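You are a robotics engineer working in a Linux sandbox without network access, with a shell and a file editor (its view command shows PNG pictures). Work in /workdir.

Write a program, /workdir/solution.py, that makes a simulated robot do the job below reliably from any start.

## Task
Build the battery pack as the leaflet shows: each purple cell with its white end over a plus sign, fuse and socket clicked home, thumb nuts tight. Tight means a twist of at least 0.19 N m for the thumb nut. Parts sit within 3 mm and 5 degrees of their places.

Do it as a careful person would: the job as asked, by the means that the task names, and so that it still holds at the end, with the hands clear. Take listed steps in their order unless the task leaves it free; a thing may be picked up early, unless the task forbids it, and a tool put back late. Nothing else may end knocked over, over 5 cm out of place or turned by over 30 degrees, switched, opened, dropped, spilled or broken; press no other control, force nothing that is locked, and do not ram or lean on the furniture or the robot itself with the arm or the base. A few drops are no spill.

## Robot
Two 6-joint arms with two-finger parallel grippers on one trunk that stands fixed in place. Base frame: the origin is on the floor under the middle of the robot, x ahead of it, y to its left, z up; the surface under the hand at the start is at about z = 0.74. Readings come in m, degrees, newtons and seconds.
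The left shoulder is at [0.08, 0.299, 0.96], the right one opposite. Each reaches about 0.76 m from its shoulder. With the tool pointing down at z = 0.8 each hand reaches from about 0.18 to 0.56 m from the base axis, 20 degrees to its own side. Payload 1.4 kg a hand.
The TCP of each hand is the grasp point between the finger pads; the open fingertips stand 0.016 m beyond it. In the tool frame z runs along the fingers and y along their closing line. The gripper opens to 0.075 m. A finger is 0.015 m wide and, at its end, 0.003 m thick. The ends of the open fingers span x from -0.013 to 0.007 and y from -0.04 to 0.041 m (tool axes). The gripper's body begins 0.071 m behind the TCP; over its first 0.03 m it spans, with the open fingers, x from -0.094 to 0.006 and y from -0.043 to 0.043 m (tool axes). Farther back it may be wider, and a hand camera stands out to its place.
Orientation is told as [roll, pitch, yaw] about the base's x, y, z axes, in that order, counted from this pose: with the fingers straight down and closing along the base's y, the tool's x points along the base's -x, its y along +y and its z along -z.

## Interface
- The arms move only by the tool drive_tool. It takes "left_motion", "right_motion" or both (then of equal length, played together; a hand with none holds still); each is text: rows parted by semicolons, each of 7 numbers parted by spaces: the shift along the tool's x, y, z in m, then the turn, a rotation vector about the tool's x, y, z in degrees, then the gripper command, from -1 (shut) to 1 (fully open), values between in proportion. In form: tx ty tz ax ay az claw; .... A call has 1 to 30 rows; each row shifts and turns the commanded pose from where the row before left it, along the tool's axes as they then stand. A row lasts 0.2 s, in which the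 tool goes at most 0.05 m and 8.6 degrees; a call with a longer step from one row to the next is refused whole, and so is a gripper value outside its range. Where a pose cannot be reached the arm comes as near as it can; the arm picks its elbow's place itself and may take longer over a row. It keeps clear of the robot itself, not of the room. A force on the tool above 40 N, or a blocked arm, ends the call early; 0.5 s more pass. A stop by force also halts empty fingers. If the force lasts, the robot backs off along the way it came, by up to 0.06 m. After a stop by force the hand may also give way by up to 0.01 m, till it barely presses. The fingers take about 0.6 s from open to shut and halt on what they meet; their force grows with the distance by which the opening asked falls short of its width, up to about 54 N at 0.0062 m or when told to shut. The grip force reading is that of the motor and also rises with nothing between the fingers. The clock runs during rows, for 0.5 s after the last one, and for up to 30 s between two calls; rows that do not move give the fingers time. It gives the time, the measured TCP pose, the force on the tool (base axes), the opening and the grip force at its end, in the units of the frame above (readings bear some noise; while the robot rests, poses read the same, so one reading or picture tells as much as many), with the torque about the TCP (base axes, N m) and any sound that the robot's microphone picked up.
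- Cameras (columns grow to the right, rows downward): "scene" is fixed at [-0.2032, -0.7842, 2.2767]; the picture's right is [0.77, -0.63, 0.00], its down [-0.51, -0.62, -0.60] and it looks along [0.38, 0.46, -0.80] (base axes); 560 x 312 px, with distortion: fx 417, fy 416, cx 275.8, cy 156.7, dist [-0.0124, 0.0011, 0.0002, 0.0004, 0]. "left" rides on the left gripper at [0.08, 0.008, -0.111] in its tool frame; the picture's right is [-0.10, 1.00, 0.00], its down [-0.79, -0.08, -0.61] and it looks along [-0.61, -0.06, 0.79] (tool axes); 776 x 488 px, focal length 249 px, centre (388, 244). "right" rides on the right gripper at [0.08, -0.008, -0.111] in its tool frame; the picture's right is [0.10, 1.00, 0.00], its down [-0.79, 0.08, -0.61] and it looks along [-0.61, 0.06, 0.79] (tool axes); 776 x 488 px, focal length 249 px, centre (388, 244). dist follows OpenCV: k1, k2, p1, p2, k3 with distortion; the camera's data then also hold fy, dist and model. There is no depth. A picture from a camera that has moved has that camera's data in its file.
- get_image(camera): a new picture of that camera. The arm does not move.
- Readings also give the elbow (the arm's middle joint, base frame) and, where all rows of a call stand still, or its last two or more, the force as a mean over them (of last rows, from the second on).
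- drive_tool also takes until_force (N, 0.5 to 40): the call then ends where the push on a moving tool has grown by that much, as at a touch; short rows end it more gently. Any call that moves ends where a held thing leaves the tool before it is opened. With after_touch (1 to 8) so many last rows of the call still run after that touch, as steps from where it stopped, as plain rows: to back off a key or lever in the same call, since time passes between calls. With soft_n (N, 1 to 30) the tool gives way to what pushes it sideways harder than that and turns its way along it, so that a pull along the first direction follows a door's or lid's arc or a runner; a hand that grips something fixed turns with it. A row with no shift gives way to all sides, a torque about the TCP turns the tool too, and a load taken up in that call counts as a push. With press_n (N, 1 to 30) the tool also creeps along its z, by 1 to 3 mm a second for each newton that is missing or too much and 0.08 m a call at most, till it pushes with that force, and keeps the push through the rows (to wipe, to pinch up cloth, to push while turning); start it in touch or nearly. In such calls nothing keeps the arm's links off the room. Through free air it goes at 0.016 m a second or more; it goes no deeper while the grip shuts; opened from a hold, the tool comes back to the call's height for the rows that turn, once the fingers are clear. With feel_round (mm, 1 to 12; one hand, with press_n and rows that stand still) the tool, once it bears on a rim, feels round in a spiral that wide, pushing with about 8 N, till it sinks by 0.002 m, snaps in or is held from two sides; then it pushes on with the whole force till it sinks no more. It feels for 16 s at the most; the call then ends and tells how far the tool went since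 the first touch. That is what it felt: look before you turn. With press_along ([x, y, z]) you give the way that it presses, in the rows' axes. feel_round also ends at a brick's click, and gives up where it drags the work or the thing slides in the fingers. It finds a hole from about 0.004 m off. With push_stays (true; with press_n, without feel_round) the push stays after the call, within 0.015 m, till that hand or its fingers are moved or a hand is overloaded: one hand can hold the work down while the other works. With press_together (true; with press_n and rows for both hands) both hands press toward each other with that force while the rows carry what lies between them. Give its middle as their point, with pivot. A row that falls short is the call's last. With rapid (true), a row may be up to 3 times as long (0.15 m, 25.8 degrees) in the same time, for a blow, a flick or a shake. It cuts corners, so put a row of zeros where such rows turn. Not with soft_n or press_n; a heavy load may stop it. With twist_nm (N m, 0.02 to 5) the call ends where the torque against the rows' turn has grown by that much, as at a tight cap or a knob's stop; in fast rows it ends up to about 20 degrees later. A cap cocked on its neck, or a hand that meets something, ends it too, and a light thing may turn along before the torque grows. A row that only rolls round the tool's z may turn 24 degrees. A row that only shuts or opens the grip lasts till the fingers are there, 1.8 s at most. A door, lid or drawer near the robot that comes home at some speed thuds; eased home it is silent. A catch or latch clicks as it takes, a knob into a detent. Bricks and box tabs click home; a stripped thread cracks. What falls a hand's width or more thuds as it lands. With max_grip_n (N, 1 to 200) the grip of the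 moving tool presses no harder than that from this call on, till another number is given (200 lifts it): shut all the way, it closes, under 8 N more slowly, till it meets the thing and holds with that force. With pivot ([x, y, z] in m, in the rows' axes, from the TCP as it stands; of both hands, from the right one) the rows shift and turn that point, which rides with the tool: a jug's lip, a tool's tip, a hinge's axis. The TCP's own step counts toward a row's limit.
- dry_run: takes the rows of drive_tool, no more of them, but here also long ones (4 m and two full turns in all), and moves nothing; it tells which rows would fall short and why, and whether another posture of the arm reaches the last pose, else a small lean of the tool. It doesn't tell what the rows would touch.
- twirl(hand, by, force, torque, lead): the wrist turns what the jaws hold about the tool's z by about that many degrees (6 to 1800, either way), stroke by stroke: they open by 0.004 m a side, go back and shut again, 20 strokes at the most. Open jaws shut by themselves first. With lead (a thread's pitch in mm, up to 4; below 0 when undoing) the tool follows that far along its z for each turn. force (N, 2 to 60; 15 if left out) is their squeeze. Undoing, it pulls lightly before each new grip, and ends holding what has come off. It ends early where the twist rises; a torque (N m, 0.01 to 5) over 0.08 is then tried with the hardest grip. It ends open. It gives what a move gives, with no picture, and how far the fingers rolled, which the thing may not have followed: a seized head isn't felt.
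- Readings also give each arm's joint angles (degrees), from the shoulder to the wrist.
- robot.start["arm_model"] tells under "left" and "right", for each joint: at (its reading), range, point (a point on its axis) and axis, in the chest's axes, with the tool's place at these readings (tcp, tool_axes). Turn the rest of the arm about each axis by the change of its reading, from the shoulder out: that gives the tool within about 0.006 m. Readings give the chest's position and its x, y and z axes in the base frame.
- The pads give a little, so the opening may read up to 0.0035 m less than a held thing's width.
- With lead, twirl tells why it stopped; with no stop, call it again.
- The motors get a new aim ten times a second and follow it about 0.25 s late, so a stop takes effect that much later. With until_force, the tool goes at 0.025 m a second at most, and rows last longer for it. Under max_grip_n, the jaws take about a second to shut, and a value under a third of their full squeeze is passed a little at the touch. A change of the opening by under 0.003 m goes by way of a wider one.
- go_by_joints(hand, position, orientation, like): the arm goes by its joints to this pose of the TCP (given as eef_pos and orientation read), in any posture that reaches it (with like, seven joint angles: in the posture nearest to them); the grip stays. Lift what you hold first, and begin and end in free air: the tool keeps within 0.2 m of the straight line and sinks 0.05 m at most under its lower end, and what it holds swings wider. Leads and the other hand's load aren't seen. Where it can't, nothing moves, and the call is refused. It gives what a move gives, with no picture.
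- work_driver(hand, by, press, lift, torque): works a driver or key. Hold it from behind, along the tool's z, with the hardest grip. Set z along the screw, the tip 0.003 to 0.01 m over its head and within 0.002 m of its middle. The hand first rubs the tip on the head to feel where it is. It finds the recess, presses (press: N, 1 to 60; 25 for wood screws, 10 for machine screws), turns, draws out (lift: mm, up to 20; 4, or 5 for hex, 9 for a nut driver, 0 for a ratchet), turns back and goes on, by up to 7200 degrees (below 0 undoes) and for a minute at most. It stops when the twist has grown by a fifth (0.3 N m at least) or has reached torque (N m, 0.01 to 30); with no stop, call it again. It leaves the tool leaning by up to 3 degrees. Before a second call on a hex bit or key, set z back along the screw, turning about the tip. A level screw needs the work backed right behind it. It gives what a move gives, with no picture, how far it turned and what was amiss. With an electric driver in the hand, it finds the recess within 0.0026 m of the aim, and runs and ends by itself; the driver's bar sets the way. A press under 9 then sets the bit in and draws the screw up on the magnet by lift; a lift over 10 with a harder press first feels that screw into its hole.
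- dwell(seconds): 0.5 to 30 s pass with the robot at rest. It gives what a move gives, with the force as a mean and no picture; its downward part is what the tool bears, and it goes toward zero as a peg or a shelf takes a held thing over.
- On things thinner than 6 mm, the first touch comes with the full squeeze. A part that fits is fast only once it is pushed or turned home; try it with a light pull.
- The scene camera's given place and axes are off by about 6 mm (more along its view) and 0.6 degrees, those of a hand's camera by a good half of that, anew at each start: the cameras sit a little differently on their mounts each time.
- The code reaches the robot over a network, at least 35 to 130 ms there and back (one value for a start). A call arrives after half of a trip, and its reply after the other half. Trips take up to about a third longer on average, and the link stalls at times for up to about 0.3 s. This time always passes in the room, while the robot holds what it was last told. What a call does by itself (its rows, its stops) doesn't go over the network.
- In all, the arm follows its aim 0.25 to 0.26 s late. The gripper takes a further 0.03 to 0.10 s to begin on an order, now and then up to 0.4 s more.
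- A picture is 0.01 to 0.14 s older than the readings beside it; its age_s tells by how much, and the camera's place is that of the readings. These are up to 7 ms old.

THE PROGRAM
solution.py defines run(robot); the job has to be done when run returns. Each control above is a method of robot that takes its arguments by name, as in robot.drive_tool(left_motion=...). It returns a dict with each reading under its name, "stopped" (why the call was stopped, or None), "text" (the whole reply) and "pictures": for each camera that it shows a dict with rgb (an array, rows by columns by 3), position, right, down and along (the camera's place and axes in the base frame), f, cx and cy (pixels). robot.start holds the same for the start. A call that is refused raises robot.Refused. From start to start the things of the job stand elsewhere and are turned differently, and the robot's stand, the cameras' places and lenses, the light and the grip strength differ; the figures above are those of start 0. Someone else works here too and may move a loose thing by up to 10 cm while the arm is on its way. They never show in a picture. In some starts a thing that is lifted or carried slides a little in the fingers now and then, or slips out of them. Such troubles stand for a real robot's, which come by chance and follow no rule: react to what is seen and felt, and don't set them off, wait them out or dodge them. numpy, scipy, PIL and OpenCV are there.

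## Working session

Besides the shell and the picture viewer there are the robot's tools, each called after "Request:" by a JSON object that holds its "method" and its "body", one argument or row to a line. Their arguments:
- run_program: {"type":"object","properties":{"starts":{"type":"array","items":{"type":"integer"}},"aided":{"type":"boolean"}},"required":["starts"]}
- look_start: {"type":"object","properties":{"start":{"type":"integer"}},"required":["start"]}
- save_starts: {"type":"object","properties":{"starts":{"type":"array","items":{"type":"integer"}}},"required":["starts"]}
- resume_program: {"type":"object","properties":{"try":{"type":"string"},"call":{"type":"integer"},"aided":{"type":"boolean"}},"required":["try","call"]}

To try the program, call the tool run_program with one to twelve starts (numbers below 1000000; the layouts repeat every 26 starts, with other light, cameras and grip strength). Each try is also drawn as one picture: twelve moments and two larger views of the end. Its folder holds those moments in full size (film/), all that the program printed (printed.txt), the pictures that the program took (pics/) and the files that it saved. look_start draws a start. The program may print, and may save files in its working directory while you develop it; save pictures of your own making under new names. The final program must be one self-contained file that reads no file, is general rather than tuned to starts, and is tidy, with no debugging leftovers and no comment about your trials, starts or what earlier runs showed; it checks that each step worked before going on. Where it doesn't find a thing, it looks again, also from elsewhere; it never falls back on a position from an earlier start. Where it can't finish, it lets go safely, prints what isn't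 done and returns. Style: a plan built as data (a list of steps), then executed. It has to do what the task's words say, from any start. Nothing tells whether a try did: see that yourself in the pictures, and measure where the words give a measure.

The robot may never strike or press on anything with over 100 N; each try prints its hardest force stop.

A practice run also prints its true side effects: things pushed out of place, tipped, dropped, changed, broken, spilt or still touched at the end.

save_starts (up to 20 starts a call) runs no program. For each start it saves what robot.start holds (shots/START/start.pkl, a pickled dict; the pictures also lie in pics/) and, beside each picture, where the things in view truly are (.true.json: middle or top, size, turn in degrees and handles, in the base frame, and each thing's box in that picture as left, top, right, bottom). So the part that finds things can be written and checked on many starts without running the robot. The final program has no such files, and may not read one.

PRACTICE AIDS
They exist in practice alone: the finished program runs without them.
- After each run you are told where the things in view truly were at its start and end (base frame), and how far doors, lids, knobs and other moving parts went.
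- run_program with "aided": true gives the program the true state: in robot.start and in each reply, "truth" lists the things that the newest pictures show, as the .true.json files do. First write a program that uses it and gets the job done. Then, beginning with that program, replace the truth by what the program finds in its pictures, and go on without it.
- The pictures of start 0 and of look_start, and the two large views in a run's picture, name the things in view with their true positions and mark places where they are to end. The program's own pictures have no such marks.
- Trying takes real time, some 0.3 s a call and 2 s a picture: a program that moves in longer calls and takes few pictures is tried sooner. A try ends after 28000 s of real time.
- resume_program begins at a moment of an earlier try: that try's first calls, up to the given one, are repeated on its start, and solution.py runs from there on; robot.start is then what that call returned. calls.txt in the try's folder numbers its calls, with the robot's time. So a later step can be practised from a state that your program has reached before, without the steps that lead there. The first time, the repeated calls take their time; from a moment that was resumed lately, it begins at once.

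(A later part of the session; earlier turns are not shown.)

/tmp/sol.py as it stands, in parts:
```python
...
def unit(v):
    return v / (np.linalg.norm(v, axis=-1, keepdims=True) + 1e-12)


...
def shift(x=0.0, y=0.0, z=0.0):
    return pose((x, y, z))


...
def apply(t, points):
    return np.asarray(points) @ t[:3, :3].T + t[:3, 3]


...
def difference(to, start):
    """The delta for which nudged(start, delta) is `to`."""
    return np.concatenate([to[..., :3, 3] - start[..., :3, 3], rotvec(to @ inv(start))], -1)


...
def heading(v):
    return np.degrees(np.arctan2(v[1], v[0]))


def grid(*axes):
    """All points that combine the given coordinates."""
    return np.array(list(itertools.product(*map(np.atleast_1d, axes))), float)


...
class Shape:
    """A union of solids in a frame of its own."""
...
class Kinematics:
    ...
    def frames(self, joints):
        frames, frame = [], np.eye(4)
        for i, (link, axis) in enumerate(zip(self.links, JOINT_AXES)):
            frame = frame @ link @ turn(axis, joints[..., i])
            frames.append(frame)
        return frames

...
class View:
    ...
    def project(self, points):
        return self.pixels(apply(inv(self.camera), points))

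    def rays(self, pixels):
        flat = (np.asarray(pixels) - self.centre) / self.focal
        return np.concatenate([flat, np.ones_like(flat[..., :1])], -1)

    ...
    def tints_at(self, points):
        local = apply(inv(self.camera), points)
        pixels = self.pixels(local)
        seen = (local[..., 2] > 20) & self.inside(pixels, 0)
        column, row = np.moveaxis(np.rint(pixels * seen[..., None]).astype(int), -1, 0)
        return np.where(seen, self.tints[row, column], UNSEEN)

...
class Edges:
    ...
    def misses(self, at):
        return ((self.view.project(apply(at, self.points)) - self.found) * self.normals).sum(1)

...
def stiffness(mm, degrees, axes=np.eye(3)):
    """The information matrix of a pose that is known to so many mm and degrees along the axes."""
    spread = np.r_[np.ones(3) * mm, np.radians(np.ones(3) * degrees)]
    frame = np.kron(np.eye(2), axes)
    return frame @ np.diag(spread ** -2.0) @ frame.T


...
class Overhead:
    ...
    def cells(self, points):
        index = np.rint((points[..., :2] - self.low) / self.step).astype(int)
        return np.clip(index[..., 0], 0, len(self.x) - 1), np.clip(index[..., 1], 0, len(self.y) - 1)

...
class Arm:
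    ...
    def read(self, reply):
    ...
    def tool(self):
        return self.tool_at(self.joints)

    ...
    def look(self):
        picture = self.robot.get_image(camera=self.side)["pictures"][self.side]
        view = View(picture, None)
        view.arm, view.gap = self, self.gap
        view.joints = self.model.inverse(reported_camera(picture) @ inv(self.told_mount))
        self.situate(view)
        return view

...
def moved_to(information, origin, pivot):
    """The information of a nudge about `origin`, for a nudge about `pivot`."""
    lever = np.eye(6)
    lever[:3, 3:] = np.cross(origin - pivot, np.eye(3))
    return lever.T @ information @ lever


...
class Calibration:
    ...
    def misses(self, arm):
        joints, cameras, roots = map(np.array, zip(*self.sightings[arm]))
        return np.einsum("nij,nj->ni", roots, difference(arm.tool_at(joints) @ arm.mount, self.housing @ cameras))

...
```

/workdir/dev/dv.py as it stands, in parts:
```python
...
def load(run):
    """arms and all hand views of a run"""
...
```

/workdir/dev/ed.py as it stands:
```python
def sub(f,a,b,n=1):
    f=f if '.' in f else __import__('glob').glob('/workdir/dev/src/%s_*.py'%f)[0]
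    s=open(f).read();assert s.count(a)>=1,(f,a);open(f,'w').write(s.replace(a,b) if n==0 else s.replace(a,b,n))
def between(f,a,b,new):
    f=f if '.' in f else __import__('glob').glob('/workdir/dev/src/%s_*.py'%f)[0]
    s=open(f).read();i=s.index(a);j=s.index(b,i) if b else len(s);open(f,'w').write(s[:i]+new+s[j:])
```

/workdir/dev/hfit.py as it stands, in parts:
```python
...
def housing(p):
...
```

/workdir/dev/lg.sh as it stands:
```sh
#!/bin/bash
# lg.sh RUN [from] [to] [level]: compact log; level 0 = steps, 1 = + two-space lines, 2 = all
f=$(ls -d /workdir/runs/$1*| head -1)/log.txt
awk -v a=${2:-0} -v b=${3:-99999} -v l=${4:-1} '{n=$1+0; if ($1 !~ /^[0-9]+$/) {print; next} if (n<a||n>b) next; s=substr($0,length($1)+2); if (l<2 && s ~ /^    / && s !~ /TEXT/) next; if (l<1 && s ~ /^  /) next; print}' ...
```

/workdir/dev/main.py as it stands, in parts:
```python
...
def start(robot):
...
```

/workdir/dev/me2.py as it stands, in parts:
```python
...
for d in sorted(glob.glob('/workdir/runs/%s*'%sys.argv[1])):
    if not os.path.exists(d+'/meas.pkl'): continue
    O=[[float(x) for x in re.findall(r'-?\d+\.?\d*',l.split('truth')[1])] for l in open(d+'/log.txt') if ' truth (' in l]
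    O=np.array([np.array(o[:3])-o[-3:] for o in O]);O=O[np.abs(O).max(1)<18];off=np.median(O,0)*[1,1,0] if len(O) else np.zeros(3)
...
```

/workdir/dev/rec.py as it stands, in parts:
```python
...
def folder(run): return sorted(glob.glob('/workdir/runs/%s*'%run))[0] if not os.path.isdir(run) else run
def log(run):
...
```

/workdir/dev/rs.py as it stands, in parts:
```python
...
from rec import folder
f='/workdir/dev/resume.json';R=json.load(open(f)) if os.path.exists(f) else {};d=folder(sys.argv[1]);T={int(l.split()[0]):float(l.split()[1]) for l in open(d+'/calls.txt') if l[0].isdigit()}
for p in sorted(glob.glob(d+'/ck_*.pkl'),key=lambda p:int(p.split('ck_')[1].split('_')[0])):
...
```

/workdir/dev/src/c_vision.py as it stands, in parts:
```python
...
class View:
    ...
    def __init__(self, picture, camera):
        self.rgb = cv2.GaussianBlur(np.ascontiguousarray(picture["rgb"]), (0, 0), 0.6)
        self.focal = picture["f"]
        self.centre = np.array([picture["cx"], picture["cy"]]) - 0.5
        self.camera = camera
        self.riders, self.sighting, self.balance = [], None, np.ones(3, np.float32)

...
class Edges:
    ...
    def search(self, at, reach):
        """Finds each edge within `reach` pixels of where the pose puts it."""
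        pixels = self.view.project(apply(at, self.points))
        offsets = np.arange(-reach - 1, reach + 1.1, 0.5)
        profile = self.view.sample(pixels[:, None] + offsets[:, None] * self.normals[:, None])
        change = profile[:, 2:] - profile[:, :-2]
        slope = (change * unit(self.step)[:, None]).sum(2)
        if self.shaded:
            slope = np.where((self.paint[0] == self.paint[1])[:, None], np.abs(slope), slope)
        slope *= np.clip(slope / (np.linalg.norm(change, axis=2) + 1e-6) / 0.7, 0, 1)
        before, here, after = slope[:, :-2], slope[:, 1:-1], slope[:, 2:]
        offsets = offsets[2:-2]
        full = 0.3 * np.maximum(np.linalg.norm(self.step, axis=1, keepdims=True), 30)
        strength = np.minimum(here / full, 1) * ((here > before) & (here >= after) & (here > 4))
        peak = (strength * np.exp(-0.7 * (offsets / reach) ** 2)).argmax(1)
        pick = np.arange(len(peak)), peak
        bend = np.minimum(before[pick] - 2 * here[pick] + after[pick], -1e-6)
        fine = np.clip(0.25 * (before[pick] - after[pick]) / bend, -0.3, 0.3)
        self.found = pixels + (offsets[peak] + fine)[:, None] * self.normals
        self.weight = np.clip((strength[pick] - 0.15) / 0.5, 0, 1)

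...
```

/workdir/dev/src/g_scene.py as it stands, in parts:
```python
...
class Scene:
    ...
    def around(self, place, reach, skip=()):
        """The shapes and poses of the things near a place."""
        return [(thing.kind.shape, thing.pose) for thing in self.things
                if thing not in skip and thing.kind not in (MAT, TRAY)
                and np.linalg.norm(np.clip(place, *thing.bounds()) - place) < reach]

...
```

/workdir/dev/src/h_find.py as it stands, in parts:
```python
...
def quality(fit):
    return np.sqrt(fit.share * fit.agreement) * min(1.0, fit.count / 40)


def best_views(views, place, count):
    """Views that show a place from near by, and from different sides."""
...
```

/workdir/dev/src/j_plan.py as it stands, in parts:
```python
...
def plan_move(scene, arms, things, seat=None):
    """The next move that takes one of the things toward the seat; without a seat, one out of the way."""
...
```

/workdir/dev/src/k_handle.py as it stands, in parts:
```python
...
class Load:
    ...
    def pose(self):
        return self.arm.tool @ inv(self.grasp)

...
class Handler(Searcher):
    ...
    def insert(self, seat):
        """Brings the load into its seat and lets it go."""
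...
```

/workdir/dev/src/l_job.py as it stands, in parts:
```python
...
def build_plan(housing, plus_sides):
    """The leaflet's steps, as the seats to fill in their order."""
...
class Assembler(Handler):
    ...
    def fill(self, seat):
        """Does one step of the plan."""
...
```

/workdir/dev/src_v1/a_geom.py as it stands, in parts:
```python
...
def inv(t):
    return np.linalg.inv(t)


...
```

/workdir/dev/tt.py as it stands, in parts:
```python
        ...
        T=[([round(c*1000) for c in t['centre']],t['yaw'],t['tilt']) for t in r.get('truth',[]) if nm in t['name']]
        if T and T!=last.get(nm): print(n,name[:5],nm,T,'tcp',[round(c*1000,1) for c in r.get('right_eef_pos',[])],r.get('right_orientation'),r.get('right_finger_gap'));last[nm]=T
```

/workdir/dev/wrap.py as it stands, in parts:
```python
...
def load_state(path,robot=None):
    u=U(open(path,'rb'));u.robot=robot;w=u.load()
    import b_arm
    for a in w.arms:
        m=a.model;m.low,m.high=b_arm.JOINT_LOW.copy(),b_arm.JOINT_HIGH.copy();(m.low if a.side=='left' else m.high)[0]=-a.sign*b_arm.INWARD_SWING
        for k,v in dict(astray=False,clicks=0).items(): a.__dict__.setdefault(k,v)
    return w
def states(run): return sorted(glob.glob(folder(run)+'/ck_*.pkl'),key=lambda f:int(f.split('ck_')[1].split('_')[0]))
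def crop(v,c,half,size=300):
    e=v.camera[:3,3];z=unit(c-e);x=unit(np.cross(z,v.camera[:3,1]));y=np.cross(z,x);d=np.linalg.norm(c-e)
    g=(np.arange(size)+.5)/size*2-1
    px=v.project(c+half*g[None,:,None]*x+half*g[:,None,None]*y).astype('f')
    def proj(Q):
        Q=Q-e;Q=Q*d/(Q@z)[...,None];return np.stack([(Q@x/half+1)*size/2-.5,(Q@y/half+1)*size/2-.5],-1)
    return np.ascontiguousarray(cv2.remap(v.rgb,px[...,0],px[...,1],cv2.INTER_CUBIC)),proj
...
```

View /workdir/v/a.png

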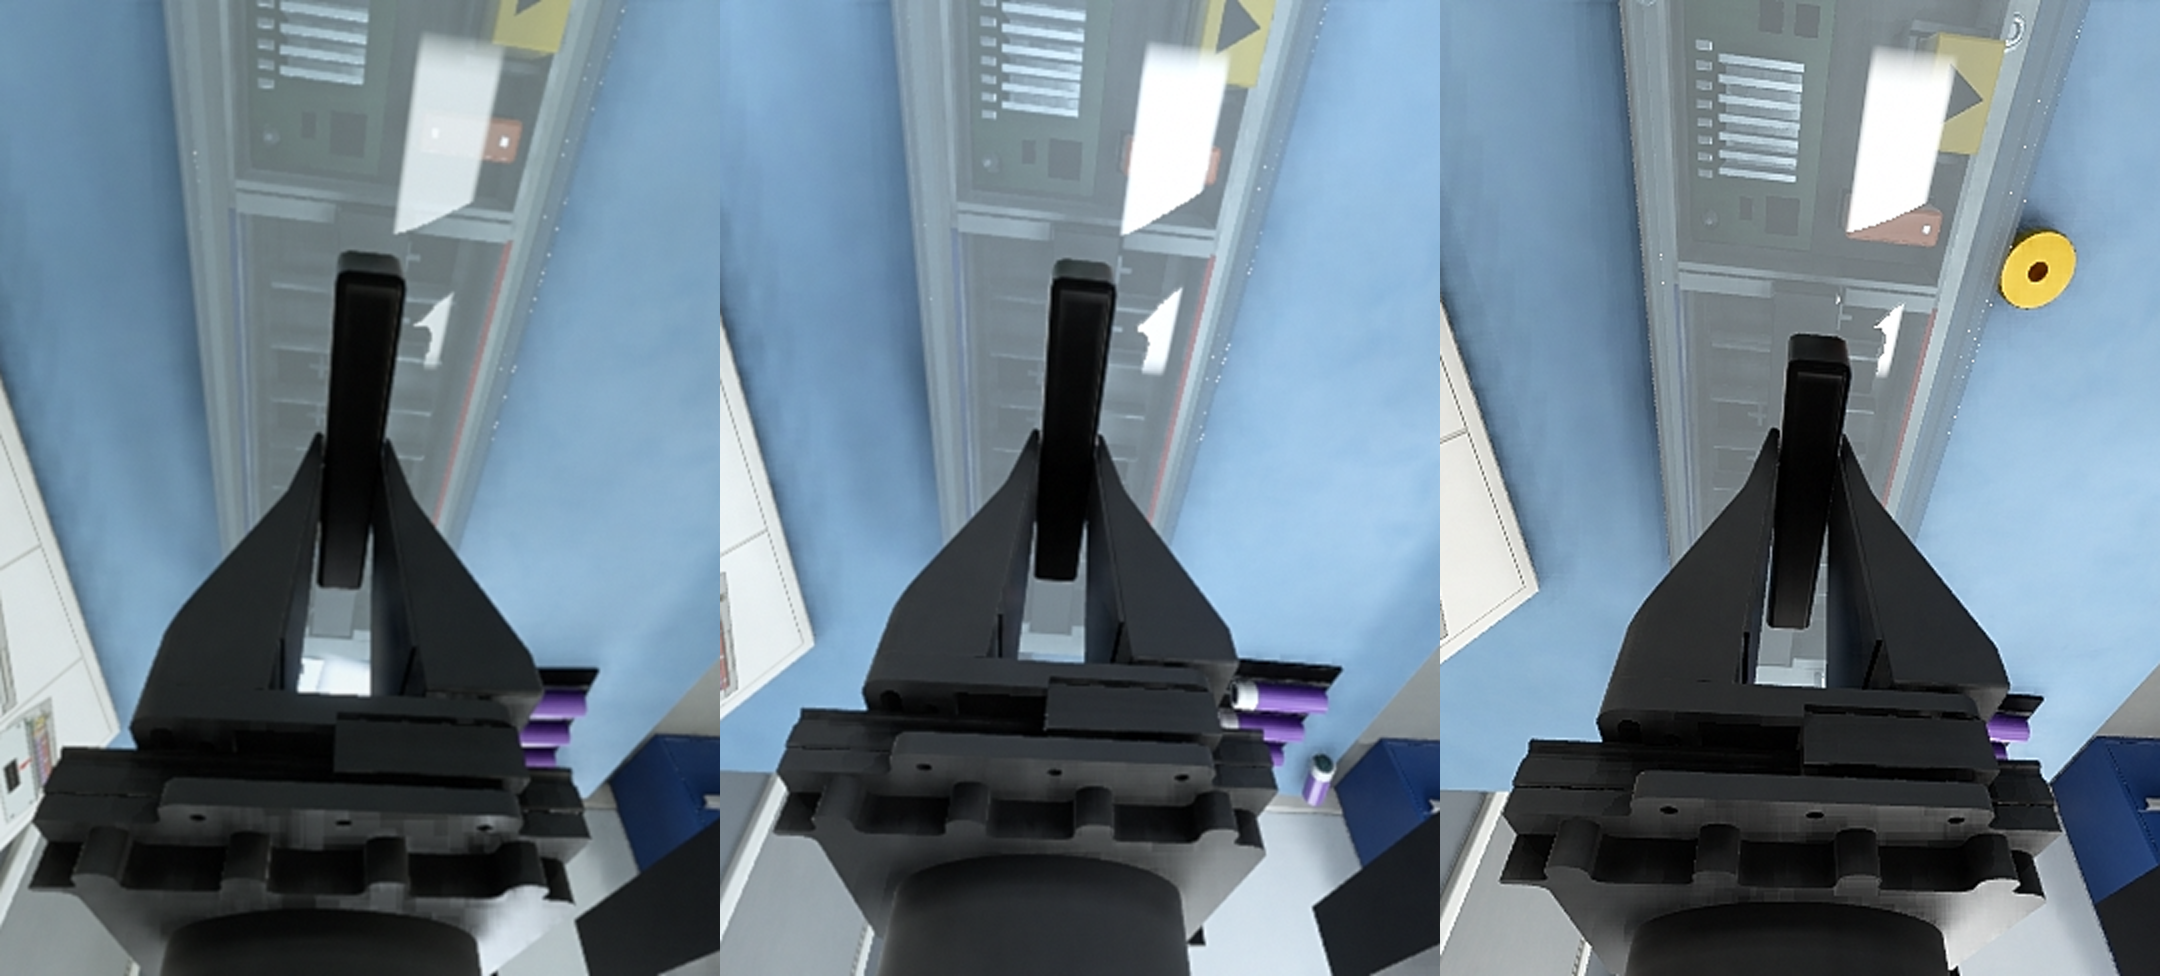

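```bash
cd /workdir/dev; cat > gv.py <<'E'
"""views of a run, offline"""
from wrap import *
from l_job import *
import rec,functools
LOG=functools.lru_cache(8)(rec.log)
def first_n(run):
    return int(open(folder(run)+'/log.txt').readline().split()[0]) if 'resume' in open(folder(run)+'/calls.txt').read() else 0
def state(run,n):
    return load_state([f for f in states(run) if int(f.split('ck_')[1].split('_')[0])<=n][-1])
def getview(run,n,w,n0=0):
    L=LOG(run);name,kw,r=L[n-n0];r=rec.fill(run,r);arm=[a for a in w.arms if a.side==kw['camera']][0]
    k=n-n0
    while arm.side+'_finger_gap' not in L[k][2]: k-=1
    arm.read(L[k][2])
    class R:
        def get_image(s,camera): return r
    arm.robot=R();return arm,arm.look()
def truth_at(run,n,key,n0=0):
    L=LOG(run);k=n-n0
    while not any(key in t['name'] for t in L[k][2].get('truth') or []): k-=1
    return [(np.array(t['centre'])*1e3-[0,0,740],t.get('yaw'),t.get('tilt')) for t in L[k][2]['truth'] if key in t['name']]
def meas(run):
    f=open(folder(run)+'/meas.pkl','rb');M=[]
    try:
        while 1: M.append(pickle.load(f))
    except EOFError: return M
def tile(view,centre,half,fits,label='',size=400):
    im,proj=crop(view,np.array(centre,float),half,size)
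    for k,(e,at) in enumerate(fits):
        if len(e.points):
            for p,w,d in zip(proj(apply(at,e.points)),e.weight,e.misses(at)):
                if np.abs(p).max()<2000: cv2.circle(im,tuple((p*16).astype(int)),10,((0,255,0),(0,255,255))[k%2] if w>.3 and abs(d)<.7 else (255,0,255),-1,cv2.LINE_AA,4)
    cv2.putText(im,label,(3,14),0,.5,(255,255,0),1,cv2.LINE_AA);return im[...,::-1]
def sheet(ims,cols):
    ims=list(ims)
    while len(ims)%cols: ims.append(ims[0]*0)
    cv2.imwrite('/workdir/v/a.png',np.vstack([np.hstack(ims[i:i+cols]) for i in range(0,len(ims),cols)]))
E
python - <<'E'
import sys;sys.path.insert(0,'/workdir/dev')
from ed import *
sub('c','''        self.riders, self.sighting, self.balance = [], None, np.ones(3, np.float32)''','''        self.riders, self.sighting, self.balance, self.contrast = [], None, np.ones(3, np.float32), 1.0''')
sub('c','''        change = profile[:, 2:] - profile[:, :-2]''','''        change = (profile[:, 2:] - profile[:, :-2]) / self.view.contrast''')
E
cat > z1.py <<'E'
from gv import *
ims=[]
for s in (7,8,9):
    run='030_start%d'%s
    for m in meas(run):
        if m['name']!='lid': continue
        w=state(run,m['n']);arm,v=getview(run,m['n'],w);lid=[t for t in w.scene.things if t.kind is LID][0]
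        others=w.scene.around(w.housing.place,180,[w.housing,lid])+[(LID.shape,m['H']@m['now'])]
        out=[]
        for c in (1,.4,.25):
            v.contrast=c;fits=[]
            for x,y in ((0,0),(4,0),(-4,0),(0,5),(0,-5)):
                g=shift(x,y)@w.housing.pose
                fits.append(Fit([v],HOUSING,g,moved_to(stiffness(3,.6),arm.tool[:3,3],g[:3,3]),others,(7,4,2.5,1.5),700))
            f=max(fits,key=lambda f:f.share);E=f.pose@inv(w.housing.pose)
            out.append('%.2f %s'%(f.share,difference(E@arm.tool,arm.tool)*[1,1,1,57,57,57]))
            if c==.4 and len(ims)<3*(s-6)-1: ims.append(tile(v,w.housing.place+[0,-50,30],110,[(f.edges[0],f.pose)],str(m['n']),600))
        t=apply(inv(m['H']),m['truth'][0]);print(s,m['n'],*out,'now-truth',m['now'][:3,3]-t)
sheet(ims[::2][:3],3)
E
python z1.py
```

```text
7 325 0.17 [-1.7 -0.9  5.9 -0.2  0.2 -0.1] 0.40 [-0.7 -0.1 -1.1  0.3 -0.4 -0. ] 0.50 [-0.2 -0.3 -0.4  0.2  0.1 -0. ] now-truth [-7.4 -8.1 -1. ]
7 330 0.22 [-2.4 -0.   1.   0.4 -2.  -0.3] 0.38 [-2.7  0.3 -0.8  0.3 -1.6 -0.1] 0.49 [-2.4  0.4 -0.9  0.2 -1.4 -0.1] now-truth [-6.8 -7.7 -1.3]
7 337 0.15 [-1.   0.5 -0.3  0.1 -0.1  0.1] 0.35 [-1.7  0.5 -1.1  0.4 -0.8  0.1] 0.45 [-1.6  0.7 -0.3 -0.3 -0.5 -0.1] now-truth [-7.4 -7.2 -1.1]
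8 292 0.24 [ 0.2 -1.7 -0.6  0.3 -0.1 -0. ] 0.46 [ 0.4 -1.7 -0.3  0.3 -0.  -0. ] 0.56 [ 0.4 -1.7 -0.3  0.3 -0.1 -0. ] now-truth [ 1.3 -1.6  2.2]
8 295 0.25 [ 0.3 -1.4 -0.6  0.3  0.1  0. ] 0.47 [ 0.5 -1.4 -0.4  0.3  0.1 -0. ] 0.57 [ 0.4 -1.4 -0.6  0.3 -0.  -0.1] now-truth [ 1.5 -2.1  1.6]
8 308 0.23 [-1.3 -0.4 -0.1  0.4 -1.  -0.1] 0.46 [-1.3 -0.4 -0.2  0.4 -0.9 -0. ] 0.55 [-1.2 -0.3 -0.3  0.3 -0.8 -0. ] now-truth [ 1.3 -0.6  1.8]
8 321 0.18 [ 3.5  0.1 -0.6  0.3  0.1 -0.1] 0.44 [-0.  -0.1 -1.1  0.6  0.2  0.1] 0.54 [ 0.  -0.1 -1.   0.5  0.2  0.1] now-truth [ 0.9 -0.1  2.3]
8 361 0.23 [-1.6  0.6 -0.7  0.4 -0.9  0.3] 0.42 [-1.4  0.6 -0.6  0.4 -0.6  0.3] 0.51 [-0.9  0.6 -0.7  0.4 -0.3  0.2] now-truth [ 0.9 -2.   0.2]
8 364 0.24 [-1.4 -0.9 -0.2  0.6 -0.8 -0.1] 0.46 [-1.7 -0.7  0.   0.4 -1.  -0.1] 0.56 [-1.6 -0.6 -0.   0.3 -0.9  0. ] now-truth [ 0.2 -3.8  0. ]
8 371 0.20 [ 1.1 -0.9 -1.   0.3  0.7  0.2] 0.36 [-0.5 -1.  -0.7  0.3 -0.1 -0. ] 0.45 [-0.6 -1.  -0.7  0.3 -0.1 -0.1] now-truth [ 0.8 -3.4 -0.3]
9 276 0.32 [-0.3 -0.5 -0.4  0.5 -0.7 -0.1] 0.52 [-0.3 -0.4 -0.2  0.3 -0.7 -0.2] 0.58 [-0.3 -0.4 -0.2  0.3 -0.7 -0.2] now-truth [ -4.8 -13.6   1.5]
9 281 0.25 [-1.8  1.3 -0.3  0.4 -1.3 -0.2] 0.47 [-1.1  1.3 -0.3  0.4 -0.6 -0.1] 0.54 [-0.5  1.3 -0.3  0.4 -0.1  0. ] now-truth [ -5.9 -12.3   0.5]
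9 284 0.22 [ 0.5  1.1 -1.8  0.5  0.4  0.1] 0.45 [-0.8  0.9 -0.5  0.2 -0.1 -0. ] 0.56 [-0.9  0.8 -0.4  0.3 -0.2 -0. ] now-truth [ -6.1 -12.6   0.4]
```

```bash
cd /workdir/dev; cat > z1.py <<'E'
from gv import *
def model(L,ends,top=18.3):
    return Shape([box((-7.1,7.1),(-L,L),(-2.2,top),'ink',3)]+[box((-7,7),(s*L,s*(L+.1)),(-2.2,top-ends),'slate',2) for s in (1,-1) if ends is not None]+LID.shape.solids[1:])
MS=[model(48.8,None),model(48.8,.1),model(48.8,1.5),model(49.5,1.5)]
ims=[]
for s in (7,8,9):
    run='030_start%d'%s;M=[m for m in meas(run) if m['name']=='lid'];t0=truth_at(run,len(LOG(run))-1,'lid')[0][0]
    for m in M:
        w=state(run,m['n']);arm,v=getview(run,m['n'],w);lid=[t for t in w.scene.things if t.kind is LID][0]
        now=m['H']@m['now'];others=w.scene.around(w.housing.place,180,[w.housing,lid])+[(LID.shape,now)]
        v.contrast=.3;g=w.housing.pose
        f=Fit([v],HOUSING,g,moved_to(stiffness(3,.6),arm.tool[:3,3],g[:3,3]),others,(7,4,2.5,1.5),700);E=inv(f.pose@inv(g));v.contrast=1
        t=m['truth'][0]-t0+[0,0,51];out=[]
        for sh in MS:
            at=now.copy();at[2,3]=m['truth'][0][2]
            f=Fit([v],sh,at,stiffness(np.array([3,4,.7]),np.array([.7,.7,1])),[],(6,3.5,2,1.5),400,0,True)
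            out.append('%.2f %s'%(quality(f),(E@f.pose)[:3,3]-g[:3,3]*[1,1,0]-t))
            if m is M[0]: ims.append(tile(v,now[:3,3]+[0,-10,8],62,[(f.edges[0],f.pose)],str(m['n'])))
        print(s,m['n'],*out)
sheet(ims,4)
E
python z1.py
```

```text
7 325 0.86 [-0.9 -1.4  0.5] 0.79 [-0.8 -1.5  0.1] 0.81 [-0.9 -1.4  0.2] 0.79 [-0.9 -0.8 -0. ]
7 330 0.87 [ 1.4 -1.4  0.9] 0.81 [ 1.4 -1.7  0.7] 0.84 [ 1.4 -1.5  0.7] 0.79 [ 1.3 -1.   0.3]
7 337 0.82 [ 0.1 -0.9  0.1] 0.82 [ 0.1 -1.3  0.1] 0.82 [ 0.1 -1.   0.1] 0.78 [ 0.1 -0.2  0.6]
8 292 0.67 [-0.5  3.7  0.6] 0.76 [-0.5 -0.4  0.5] 0.81 [-0.4 -0.4  0.2] 0.78 [-0.4  0.2 -0.2]
8 295 0.68 [-0.3  3.1  0.9] 0.68 [-0.4  0.7  1.2] 0.80 [-0.2 -0.9  0.3] 0.68 [-0.4  1.   1.1]
8 308 0.67 [1.1 3.4 0.7] 0.80 [ 1.1 -0.5  0.5] 0.80 [ 1.1 -0.6  0.3] 0.78 [ 1.1  0.1 -0.2]
8 321 0.70 [-0.1  3.8  1.5] 0.81 [-0.2 -0.   1.5] 0.81 [-0.2 -0.1  1.4] 0.78 [-0.3  0.5  0.9]
8 361 0.83 [ 0.9 -0.9  0.6] 0.80 [ 0.9 -0.9  0.9] 0.81 [ 0.9 -1.   0.7] 0.81 [ 0.9 -0.3  0.7]
8 364 0.82 [ 1. -1.  0.] 0.79 [ 1.  -1.   0.2] 0.81 [ 1.  -1.   0.1] 0.81 [ 1.  -0.3  0.1]
8 371 0.81 [ 0.4 -1.4  0.7] 0.79 [ 0.4 -1.3  0.8] 0.80 [ 0.4 -1.4  0.8] 0.81 [ 0.4 -0.7  0.8]
9 276 0.77 [ 1.5 -0.1  0.7] 0.77 [ 1.5 -1.3  1. ] 0.77 [ 1.5 -0.9  0.9] 0.75 [ 1.5 -0.4  0.6]
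9 281 0.80 [ 0.9 -0.7  0.7] 0.76 [ 0.9 -1.9  0.9] 0.77 [ 0.9 -1.5  0.9] 0.75 [ 0.9 -1.   0.5]
9 284 0.77 [ 1.1 -0.6  0.6] 0.76 [ 1.1 -1.9  1. ] 0.76 [ 1.1 -1.5  0.9] 0.75 [ 1.1 -1.1  0.6]
```

```bash
cd /workdir/dev; cat > z2.py <<'E'
from gv import *
ims=[]
for s in (5,6):
    run='030_start%d'%s;w=state(run,100);H=w.scene.heights
    im=cv2.applyColorMap((H*.85).astype('u1'),cv2.COLORMAP_JET)
    for t in w.scene.things:
        c=np.column_stack(w.scene.area.cells(apply(t.pose,t.kind.body.corners))[::-1]);cv2.polylines(im,[cv2.convexHull(c.astype('i'))],True,(255,255,255))
    ims.append(cv2.resize(im[::-1,::-1],(762,402),interpolation=0))
L=LOG('030_start5');w=state('030_start5',190);b=[t for t in w.scene.things if t.kind is BOARD][0];print(b.place,heading(b.pose[:3,0]),b.score,truth_at('030_start5',190,'board'))
V=[getview('030_start5',n,w)[1] for n in range(1,60) if L[n][0]=='get_image']
V=best_views(V,b.place,3);print([v.camera[:3,3] for v in V])
row=[]
for v in V:
    im,proj=crop(v,b.place,110,508)
    for z in (0,133):
        for p in proj(grid(168,np.arange(-500,500,6),z)):
            if np.abs(p).max()<2000: cv2.circle(im,tuple(p.astype(int)),1,(255,0,0) if z else (0,255,0),-1)
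    row.append(im[...,::-1])
cv2.imwrite('/workdir/v/a.png',np.vstack([np.hstack(ims),np.hstack(row)]))
E
python z2.py; grep -h -i "leant\|lean" ../runs/030_start6/log.txt | head -3 | cut -c1-300
```

```text
[ 170.9 -158.    10.5] 170.53107827283768 0.6611134704587832 [(array([ 176., -157.,   10.]), 80.0, 0)]
[array([ 193. , -127.6,  313. ]), array([ 184.5, -308.9,  314.2]), array([258. ,  39. , 309.8])]
335     TEXT None | ['the right forearm leant on something, up to 16 N']
336     TEXT None | ['the right forearm leant on something, up to 16 N']
337     TEXT None | ['the right forearm leant on something, up to 13 N']
```

View /workdir/v/a.png

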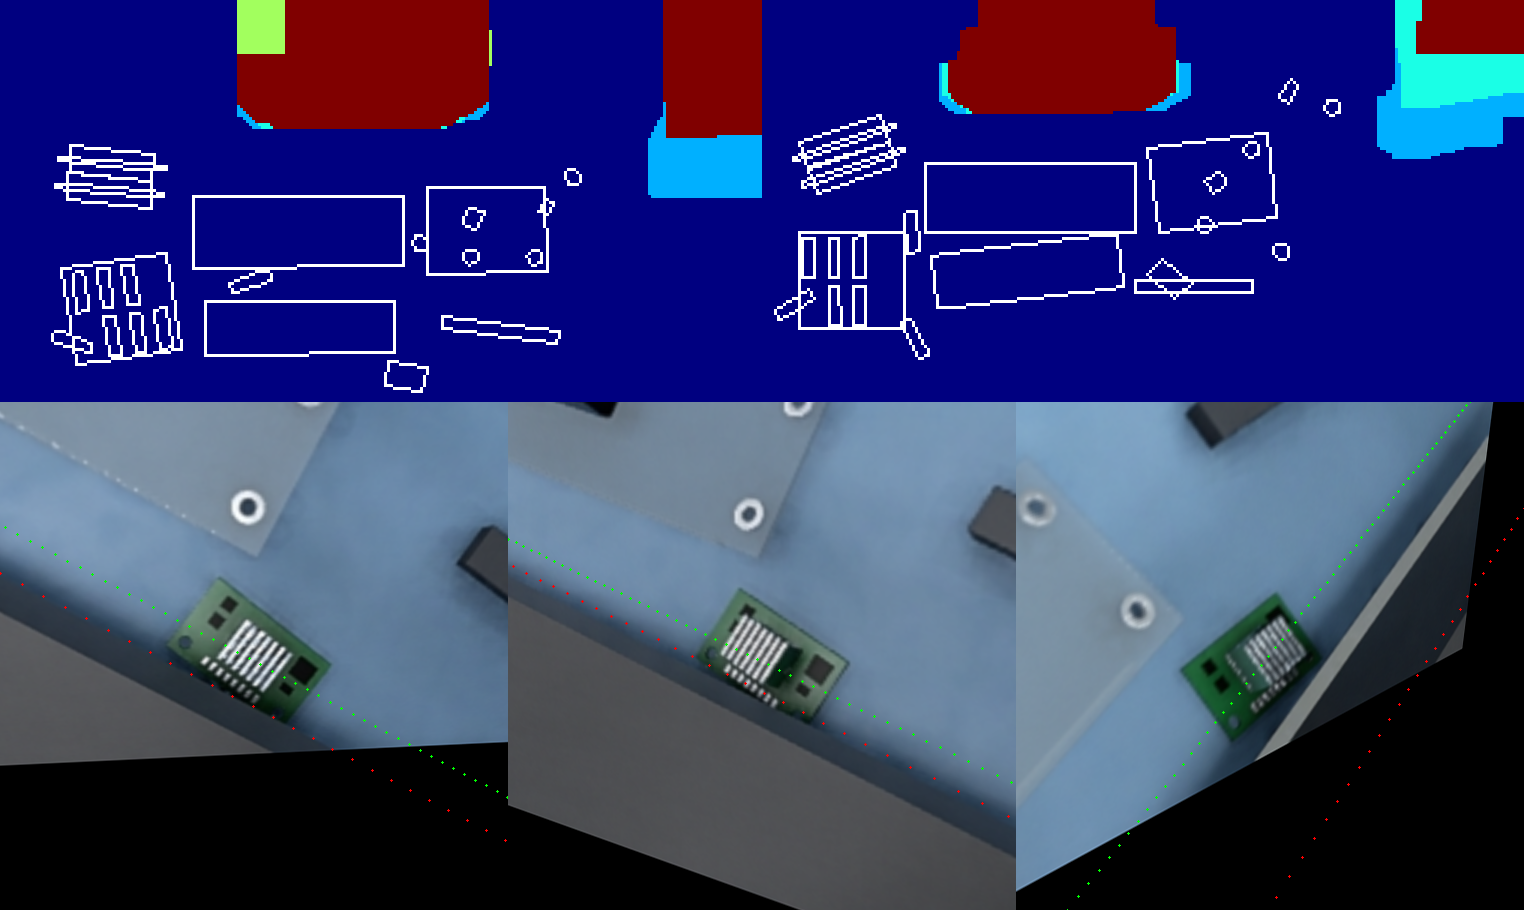

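```bash
cd /workdir/dev; cat > z3.py <<'E'
from gv import *
a_geom.HOOKS['log']=lambda *a:print(*a)
w=state('030_start5',190);b=[t for t in w.scene.things if t.kind is BOARD][0]
seat=build_plan(w.housing.pose,w.plus)[13]
m=plan_move(w.scene,w.arms,[b],seat);T=b.pose@m.turned@m.grasp;print(T, apply(T,(80,0,-111)))
w=state('030_start6',335);L=LOG('030_start6');a=w.arms[1];a.read(L[335][2]);print(a.joints,a.tool[:3,3],[f[:3,3] for f in a.model.frames(a.joints)])
print([(t['name'],np.round(np.array(t['centre'])*1e3),t.get('size'),t.get('yaw')) for t in L[0][2]['truth'] if not any(k in t['name'] for k in ('cell','nut','plate','fuse'))])
print(a.model.lengths)
E
python z3.py; W=150 ./lg.sh 030_start6 325 338 1; ls ../runs/030_start6/film | head -3; ls ../runs/030_start6
```

```text
  plan first inf last 0.0014660349067149344 direct inf
335 TEXT None | ['the right forearm leant on something, up to 16 N']
336 TEXT None | ['the right forearm leant on something, up to 16 N']
337 TEXT None | ['the right forearm leant on something, up to 13 N']
337 plan first 0.00 last 0.24 direct inf
337 relay 7.18 then right 0.37
337 move socket [485 -415 11] right w 16.00 open 30.00 skew 0 cost 1.45 joints [-1 57 62 73 45 106] [320 -340 16]
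00_0s.png
01_45s.png
02_80s.png
calls.txt
ck_181_fuse.pkl
ck_305_socket.pkl
ck_428_board.pkl
ck_457_lid.pkl
ck_487_thumbnut1.pkl
ck_628_end.pkl
ck_96_bar.pkl
dbg
film
film.png
log.txt
meas.pkl
pics
printed.txt
rec.pkl
solution.pyTraceback (most recent call last):
  File "/workdir/dev/z3.py", line 5, in <module>
    m=plan_move(w.scene,w.arms,[b],seat);T=b.pose@m.turned@m.grasp;print(T, apply(T,(80,0,-111)))
  File "/workdir/dev/src/j_plan.py", line 219, in plan_move
    raise Crowded("no hand can take the %s" % kind.name)
j_plan.Crowded: no hand can take the board
```

```bash
cd /workdir/dev; cat > z3.py <<'E'
from gv import *
w=state('030_start6',335);L=LOG('030_start6');a=w.arms[1];a.read(L[335][2]);print(a.joints,a.tool[:3,3],[f[:3,3] for f in a.model.frames(a.joints)])
print([(t['name'],np.round(np.array(t['centre'])*1e3),t.get('size'),t.get('yaw')) for t in L[0][2]['truth'] if not any(k in t['name'] for k in ('cell','nut','plate','fuse'))])
print(a.model.lengths)
w=state('030_start5',190);L=LOG('030_start5')
V=[getview('030_start5',n,w)[1] for n in range(1,190) if L[n][0]=='get_image']
P=np.array([155,-200,100.]);S=[(apply(inv(v.camera),P),v) for v in V]
S=[(p,v) for p,v in S if p[2]>0 and v.tints_at(P)!=UNSEEN];print([(v.camera[:3,3].round()) for p,v in S])
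S.sort(key=lambda s:s[1].camera[2,3]-s[1].camera[0,3])
ims=[]
for p,v in S[:3]+S[-1:]:
    im=v.rgb.copy()
    for z,c in ((0,(0,255,0)),(133,(255,0,0))):
        Q=grid(168,np.arange(-500,500,10),z);Q=Q[apply(inv(v.camera),Q)[:,2]>20]
        for q in v.project(Q): cv2.circle(im,tuple(q.astype(int)),1,c,-1)
    ims.append(im[...,::-1])
sheet(ims,2)
E
python z3.py
```

```text
[-33.6  68.   49.9  78.3 -35.7  64.5] [ 482.5 -425.6   32.1] [array([  60., -300.,  220.]), array([  76.6, -311. ,  220. ]), array([ 280.5, -446.4,  319. ]), array([ 466.3, -569.7,  200.9]), array([ 449.1, -558.3,  129.9]), array([ 449.1, -558.3,  129.9])]
[('control board', array([ 337., -162.,  762.]), [0.064, 0.038, 0.02], 49.0), ('hold-down bar', array([ 320., -202.,  747.]), [0.192, 0.02, 0.014], 90.0), ('pack lid', array([346.,  73., 759.]), [0.312, 0.087, 0.038], -83.0), ('output socket', array([ 634., -359.,  756.]), [0.022, 0.016, 0.032], -55.0)]
[ 20.  264.  252.3  74. ]
[array([177.,  39., 319.]), array([ 185., -309.,  314.]), array([459., 287., 177.]), array([412., 101.,  90.]), array([240., 317., 176.]), array([ 235., -394.,  160.])]
```

View /workdir/v/a.png

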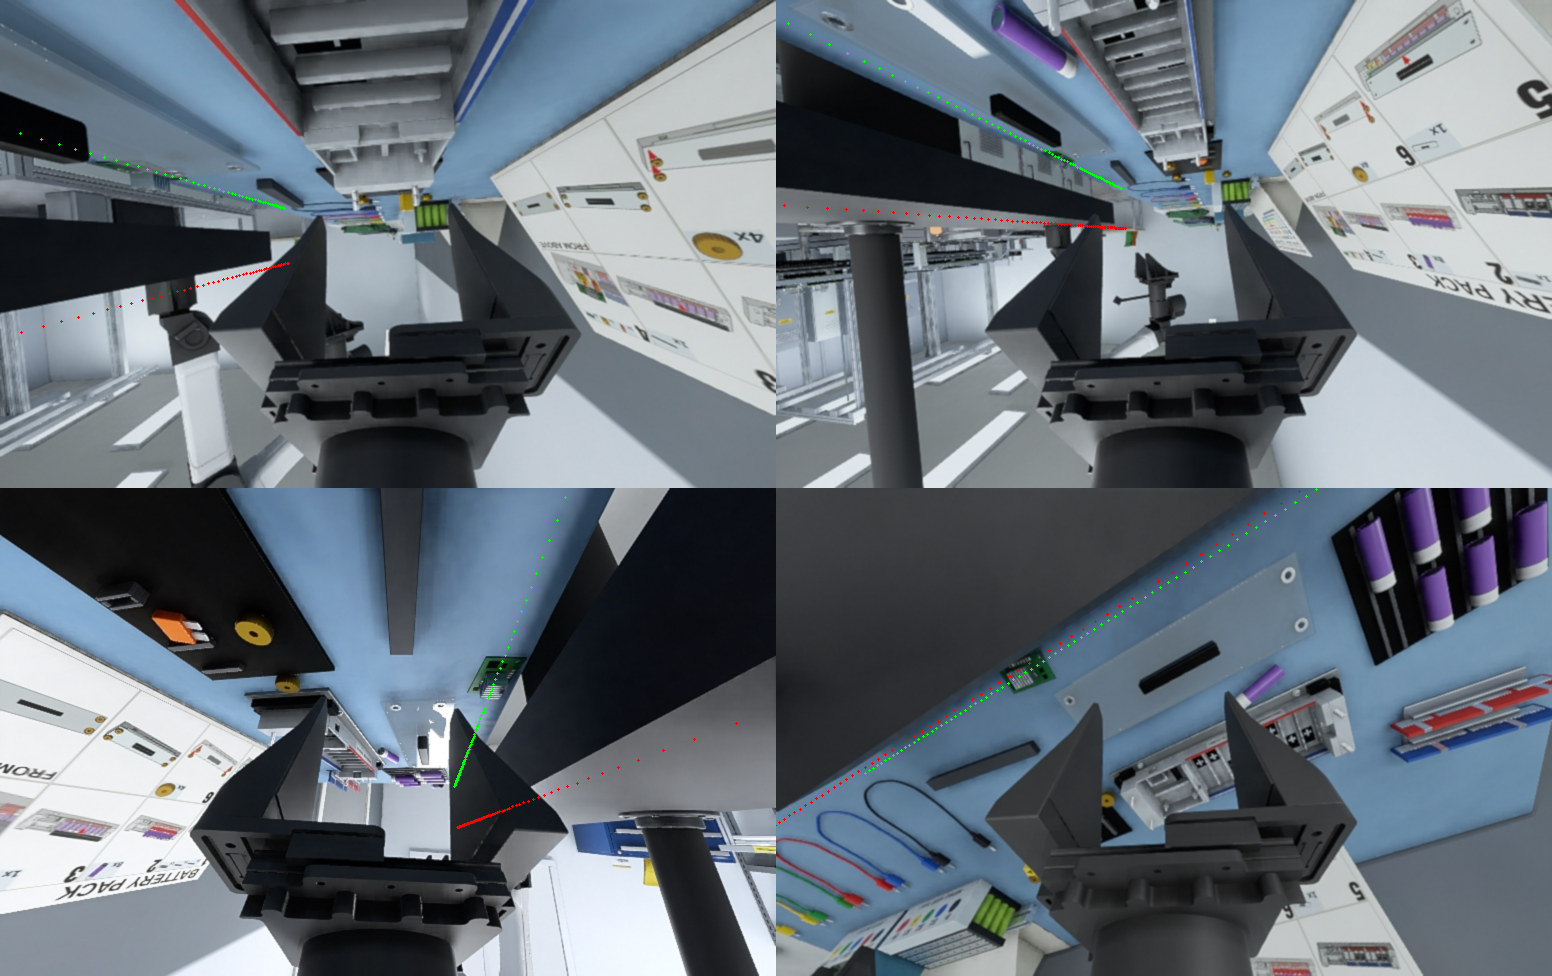

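```bash
cd /workdir/dev; python - <<'E'
import cv2,glob,numpy as np
F=sorted(glob.glob('/workdir/runs/030_start6/film/*.png'));print([f.split('/')[-1] for f in F])
im=cv2.imread(F[6]);print(im.shape)
s=cv2.imread('/workdir/runs/030_start6/pics/000_scene.png');s=cv2.resize(s,None,fx=2,fy=2,interpolation=cv2.INTER_CUBIC)
im=cv2.resize(im,None,fx=624/im.shape[0],fy=624/im.shape[0]);cv2.imwrite('/workdir/v/b.png',np.hstack([im,s]))
E
```

```text
['00_0s.png', '01_45s.png', '02_80s.png', '03_153s.png', '04_254s.png', '05_322s.png', '06_451s.png', '07_574s.png', '08_787s.png', '09_1102s.png', '10_1237s.png', '11_1431s.png']
(400, 640, 3)
```

```bash
cd /workdir/dev; cat >> z3.py <<'E'
VV=[v for p,v in S[:3]+S[-1:]]
def tri(P):
    A=[];b=[]
    for v,ps in zip(VV,P):
        for p in ps:
            r=v.camera[:3,:3]@v.rays(np.array(p,float));c=v.camera[:3,3];n=unit(np.array([r[2],-r[0]]));A.append(n);b.append(n@c[[0,2]])
    x=np.linalg.lstsq(np.array(A),np.array(b),rcond=None)[0];print(x,np.array(A)@x-b)
tri([[(0,311),(270,259)],[(0,197),(336,222)],[(775,170),(540,305)],[(0,290),(470,0)]])
tri([[(0,217),(268,232)],[(0,102),(336,203)],[(690,0),(520,205)]])
v=VV[0];r=v.camera[:3,:3]@v.rays(np.array([270.,259]));c=v.camera[:3,3];print(c+r*(158-c[0])/r[0])
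E
python z3.py | tail -3; python - <<'E'
import sys;sys.path.insert(0,'/workdir/dev')
import pickle,glob,numpy as np,json
for f in sorted(glob.glob('/workdir/shots/*/start.pkl'),key=lambda f:int(f.split('/')[-2])):
    s=pickle.load(open(f,'rb'));print(f.split('/')[-2],np.round(s['chest position'],3),end='; ')
E
```

```text
[142.3 117.2] [ -2.3  -0.5  -6.    6.5   6.5  -2.2 -10.7   7.7]
[165.4  58.9] [ 1.3 -0.5 -0.9  0.9 -6.   5.5]
[ 158.  -427.4  116.1]
0 [-0.   -0.    0.96]; 1 [0.   0.   0.96]; 2 [-0.    0.    0.96]; 3 [-0.   -0.    0.96]; 4 [0.   0.   0.96]; 5 [-0.   -0.    0.96]; 6 [ 0.   -0.    0.96]; 7 [0.   0.   0.96]; 8 [ 0.   -0.    0.96]; 9 [0.   0.   0.96]; 10 [ 0.   -0.    0.96]; 11 [-0.    0.    0.96]; 12 [-0.    0.    0.96]; 
```

View /workdir/v/b.png

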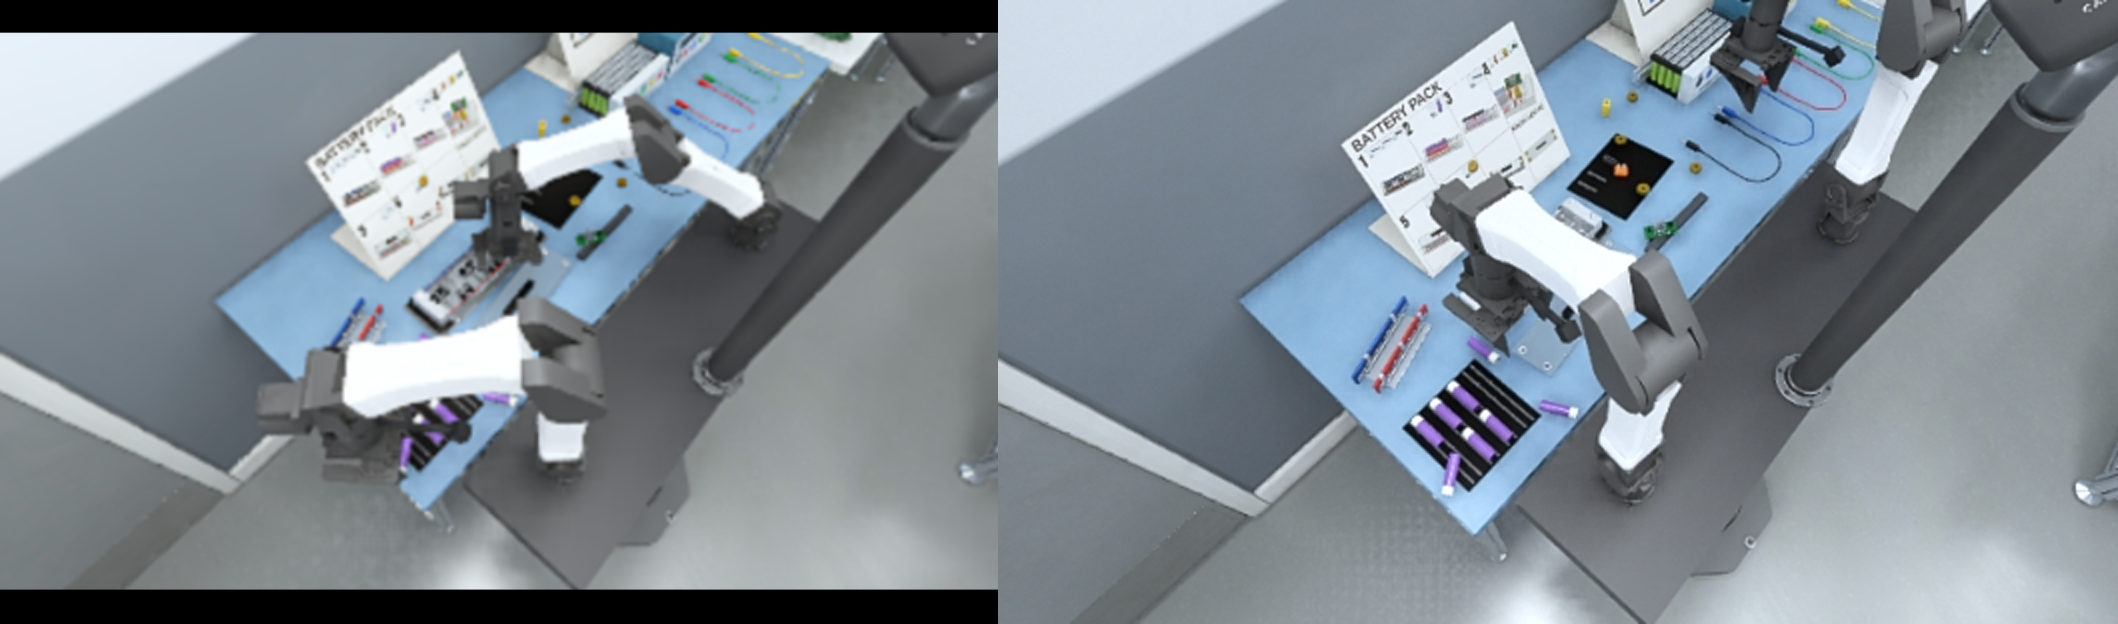

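```bash
cd /workdir/runs; grep -h "TEXT" */log.txt | sed -E 's/^[0-9]+ +//; s/[0-9.]+/N/g' | cut -c1-230 | sort | uniq -c | sort -rn | head -24; grep -l -i "itself\|own body\|trunk" */log.txt */printed.txt | head
```

```text
    234 TEXT None | ['stops so far: N, the hardest at N N']
     12 TEXT None | ['taken']
      5 TEXT stopped in row N (right hand): it sank and bears again, or is held from two sides; the commanded pose is now the measured one | ['the right tool went since the first touch: [N, -N, -N]', 'heard: snap', 'stopped in row N (righ
      4 TEXT stopped in row N (right hand): the force on the tool changed by as much as was asked; the commanded pose now lies on the row's line, as far along as the tool got | ["stopped in row N (right hand): the force on the tool change
      4 TEXT None | ['the left tool went since the first touch: [N, -N, -N]']
      4 TEXT None | ['fingers rolled: N', 'strokes: N']
      3 TEXT stopped in row N (right hand): it sank and bears again, or is held from two sides; the commanded pose is now the measured one | ['the right tool went since the first touch: [-N, N, -N]', 'stopped in row N (right hand): it san
      3 TEXT stopped in row N (right hand): it sank and bears again, or is held from two sides; the commanded pose is now the measured one | ['the right tool went since the first touch: [-N, -N, -N]', 'heard: snap', 'stopped in row N (rig
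      3 TEXT stopped in row N (left hand): the torque grew by the amount asked; the commanded pose is now the measured one | ['stopped in row N (left hand): the torque grew by the amount asked; the commanded pose is now the measured one']
      3 TEXT None | ['the right forearm leant on something, up to N N']
      3 TEXT None | ['the left tool went since the first touch: [-N, -N, -N]']
      2 TEXT the grip shut on nothing | ['fingers rolled: N', 'strokes: N', 'stopped: the grip shut on nothing']
      2 TEXT stopped in row N (right hand): the torque grew by the amount asked; the commanded pose is now the measured one | ['stopped in row N (right hand): the torque grew by the amount asked; the commanded pose is now the measured one
      2 TEXT None | ['the right tool went since the first touch: [N, N, -N]']
      2 TEXT None | ['the right tool went since the first touch: [-N, N, -N]']
      2 TEXT None | ['the right tool went since the first touch: [-N, -N, N]']
      1 TEXT stopped in row N (right hand): the torque grew by the amount asked; the commanded pose is now the measured one | ['stops so far: N, the hardest at N N', 'stopped in row N (right hand): the torque grew by the amount asked; the
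      1 TEXT stopped in row N (right hand): the force on the tool passed its limit at N N (the readings are from after the stop); the commanded pose is now the measured one | ['the right tool went since the first touch: [N, N, -N]', 'hear
      1 TEXT stopped in row N (right hand): it sank and bears again, or is held from two sides; the commanded pose is now the measured one | ['the right tool went since the first touch: [N, N, -N]', 'stopped in row N (right hand): it sank
      1 TEXT stopped in row N (right hand): it sank and bears again, or is held from two sides; the commanded pose is now the measured one | ['the right tool went since the first touch: [N, N, -N]', 'heard: snap', 'stopped in row N (right
      1 TEXT stopped in row N (right hand): it sank and bears again, or is held from two sides; the commanded pose is now the measured one | ['the right tool went since the first touch: [N, -N, -N]', 'stops so far: N, the hardest at N N',
      1 TEXT stopped in row N (right hand): it sank and bears again, or is held from two sides; the commanded pose is now the measured one | ['the right tool went since the first touch: [-N, -N, -N]', 'stopped in row N (right hand): it sa
      1 TEXT stopped in row N (left hand): it sank and bears again, or is held from two sides; the commanded pose is now the measured one | ['the left tool went since the first touch: [N, N, -N]', 'heard: snap', 'stopped in row N (left ha
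      1 TEXT stopped in row N (left hand): it sank and bears again, or is held from two sides; the commanded pose is now the measured one | ['the left tool went since the first touch: [-N, -N, -N]', 'stopped in row N (left hand): it sank 
```

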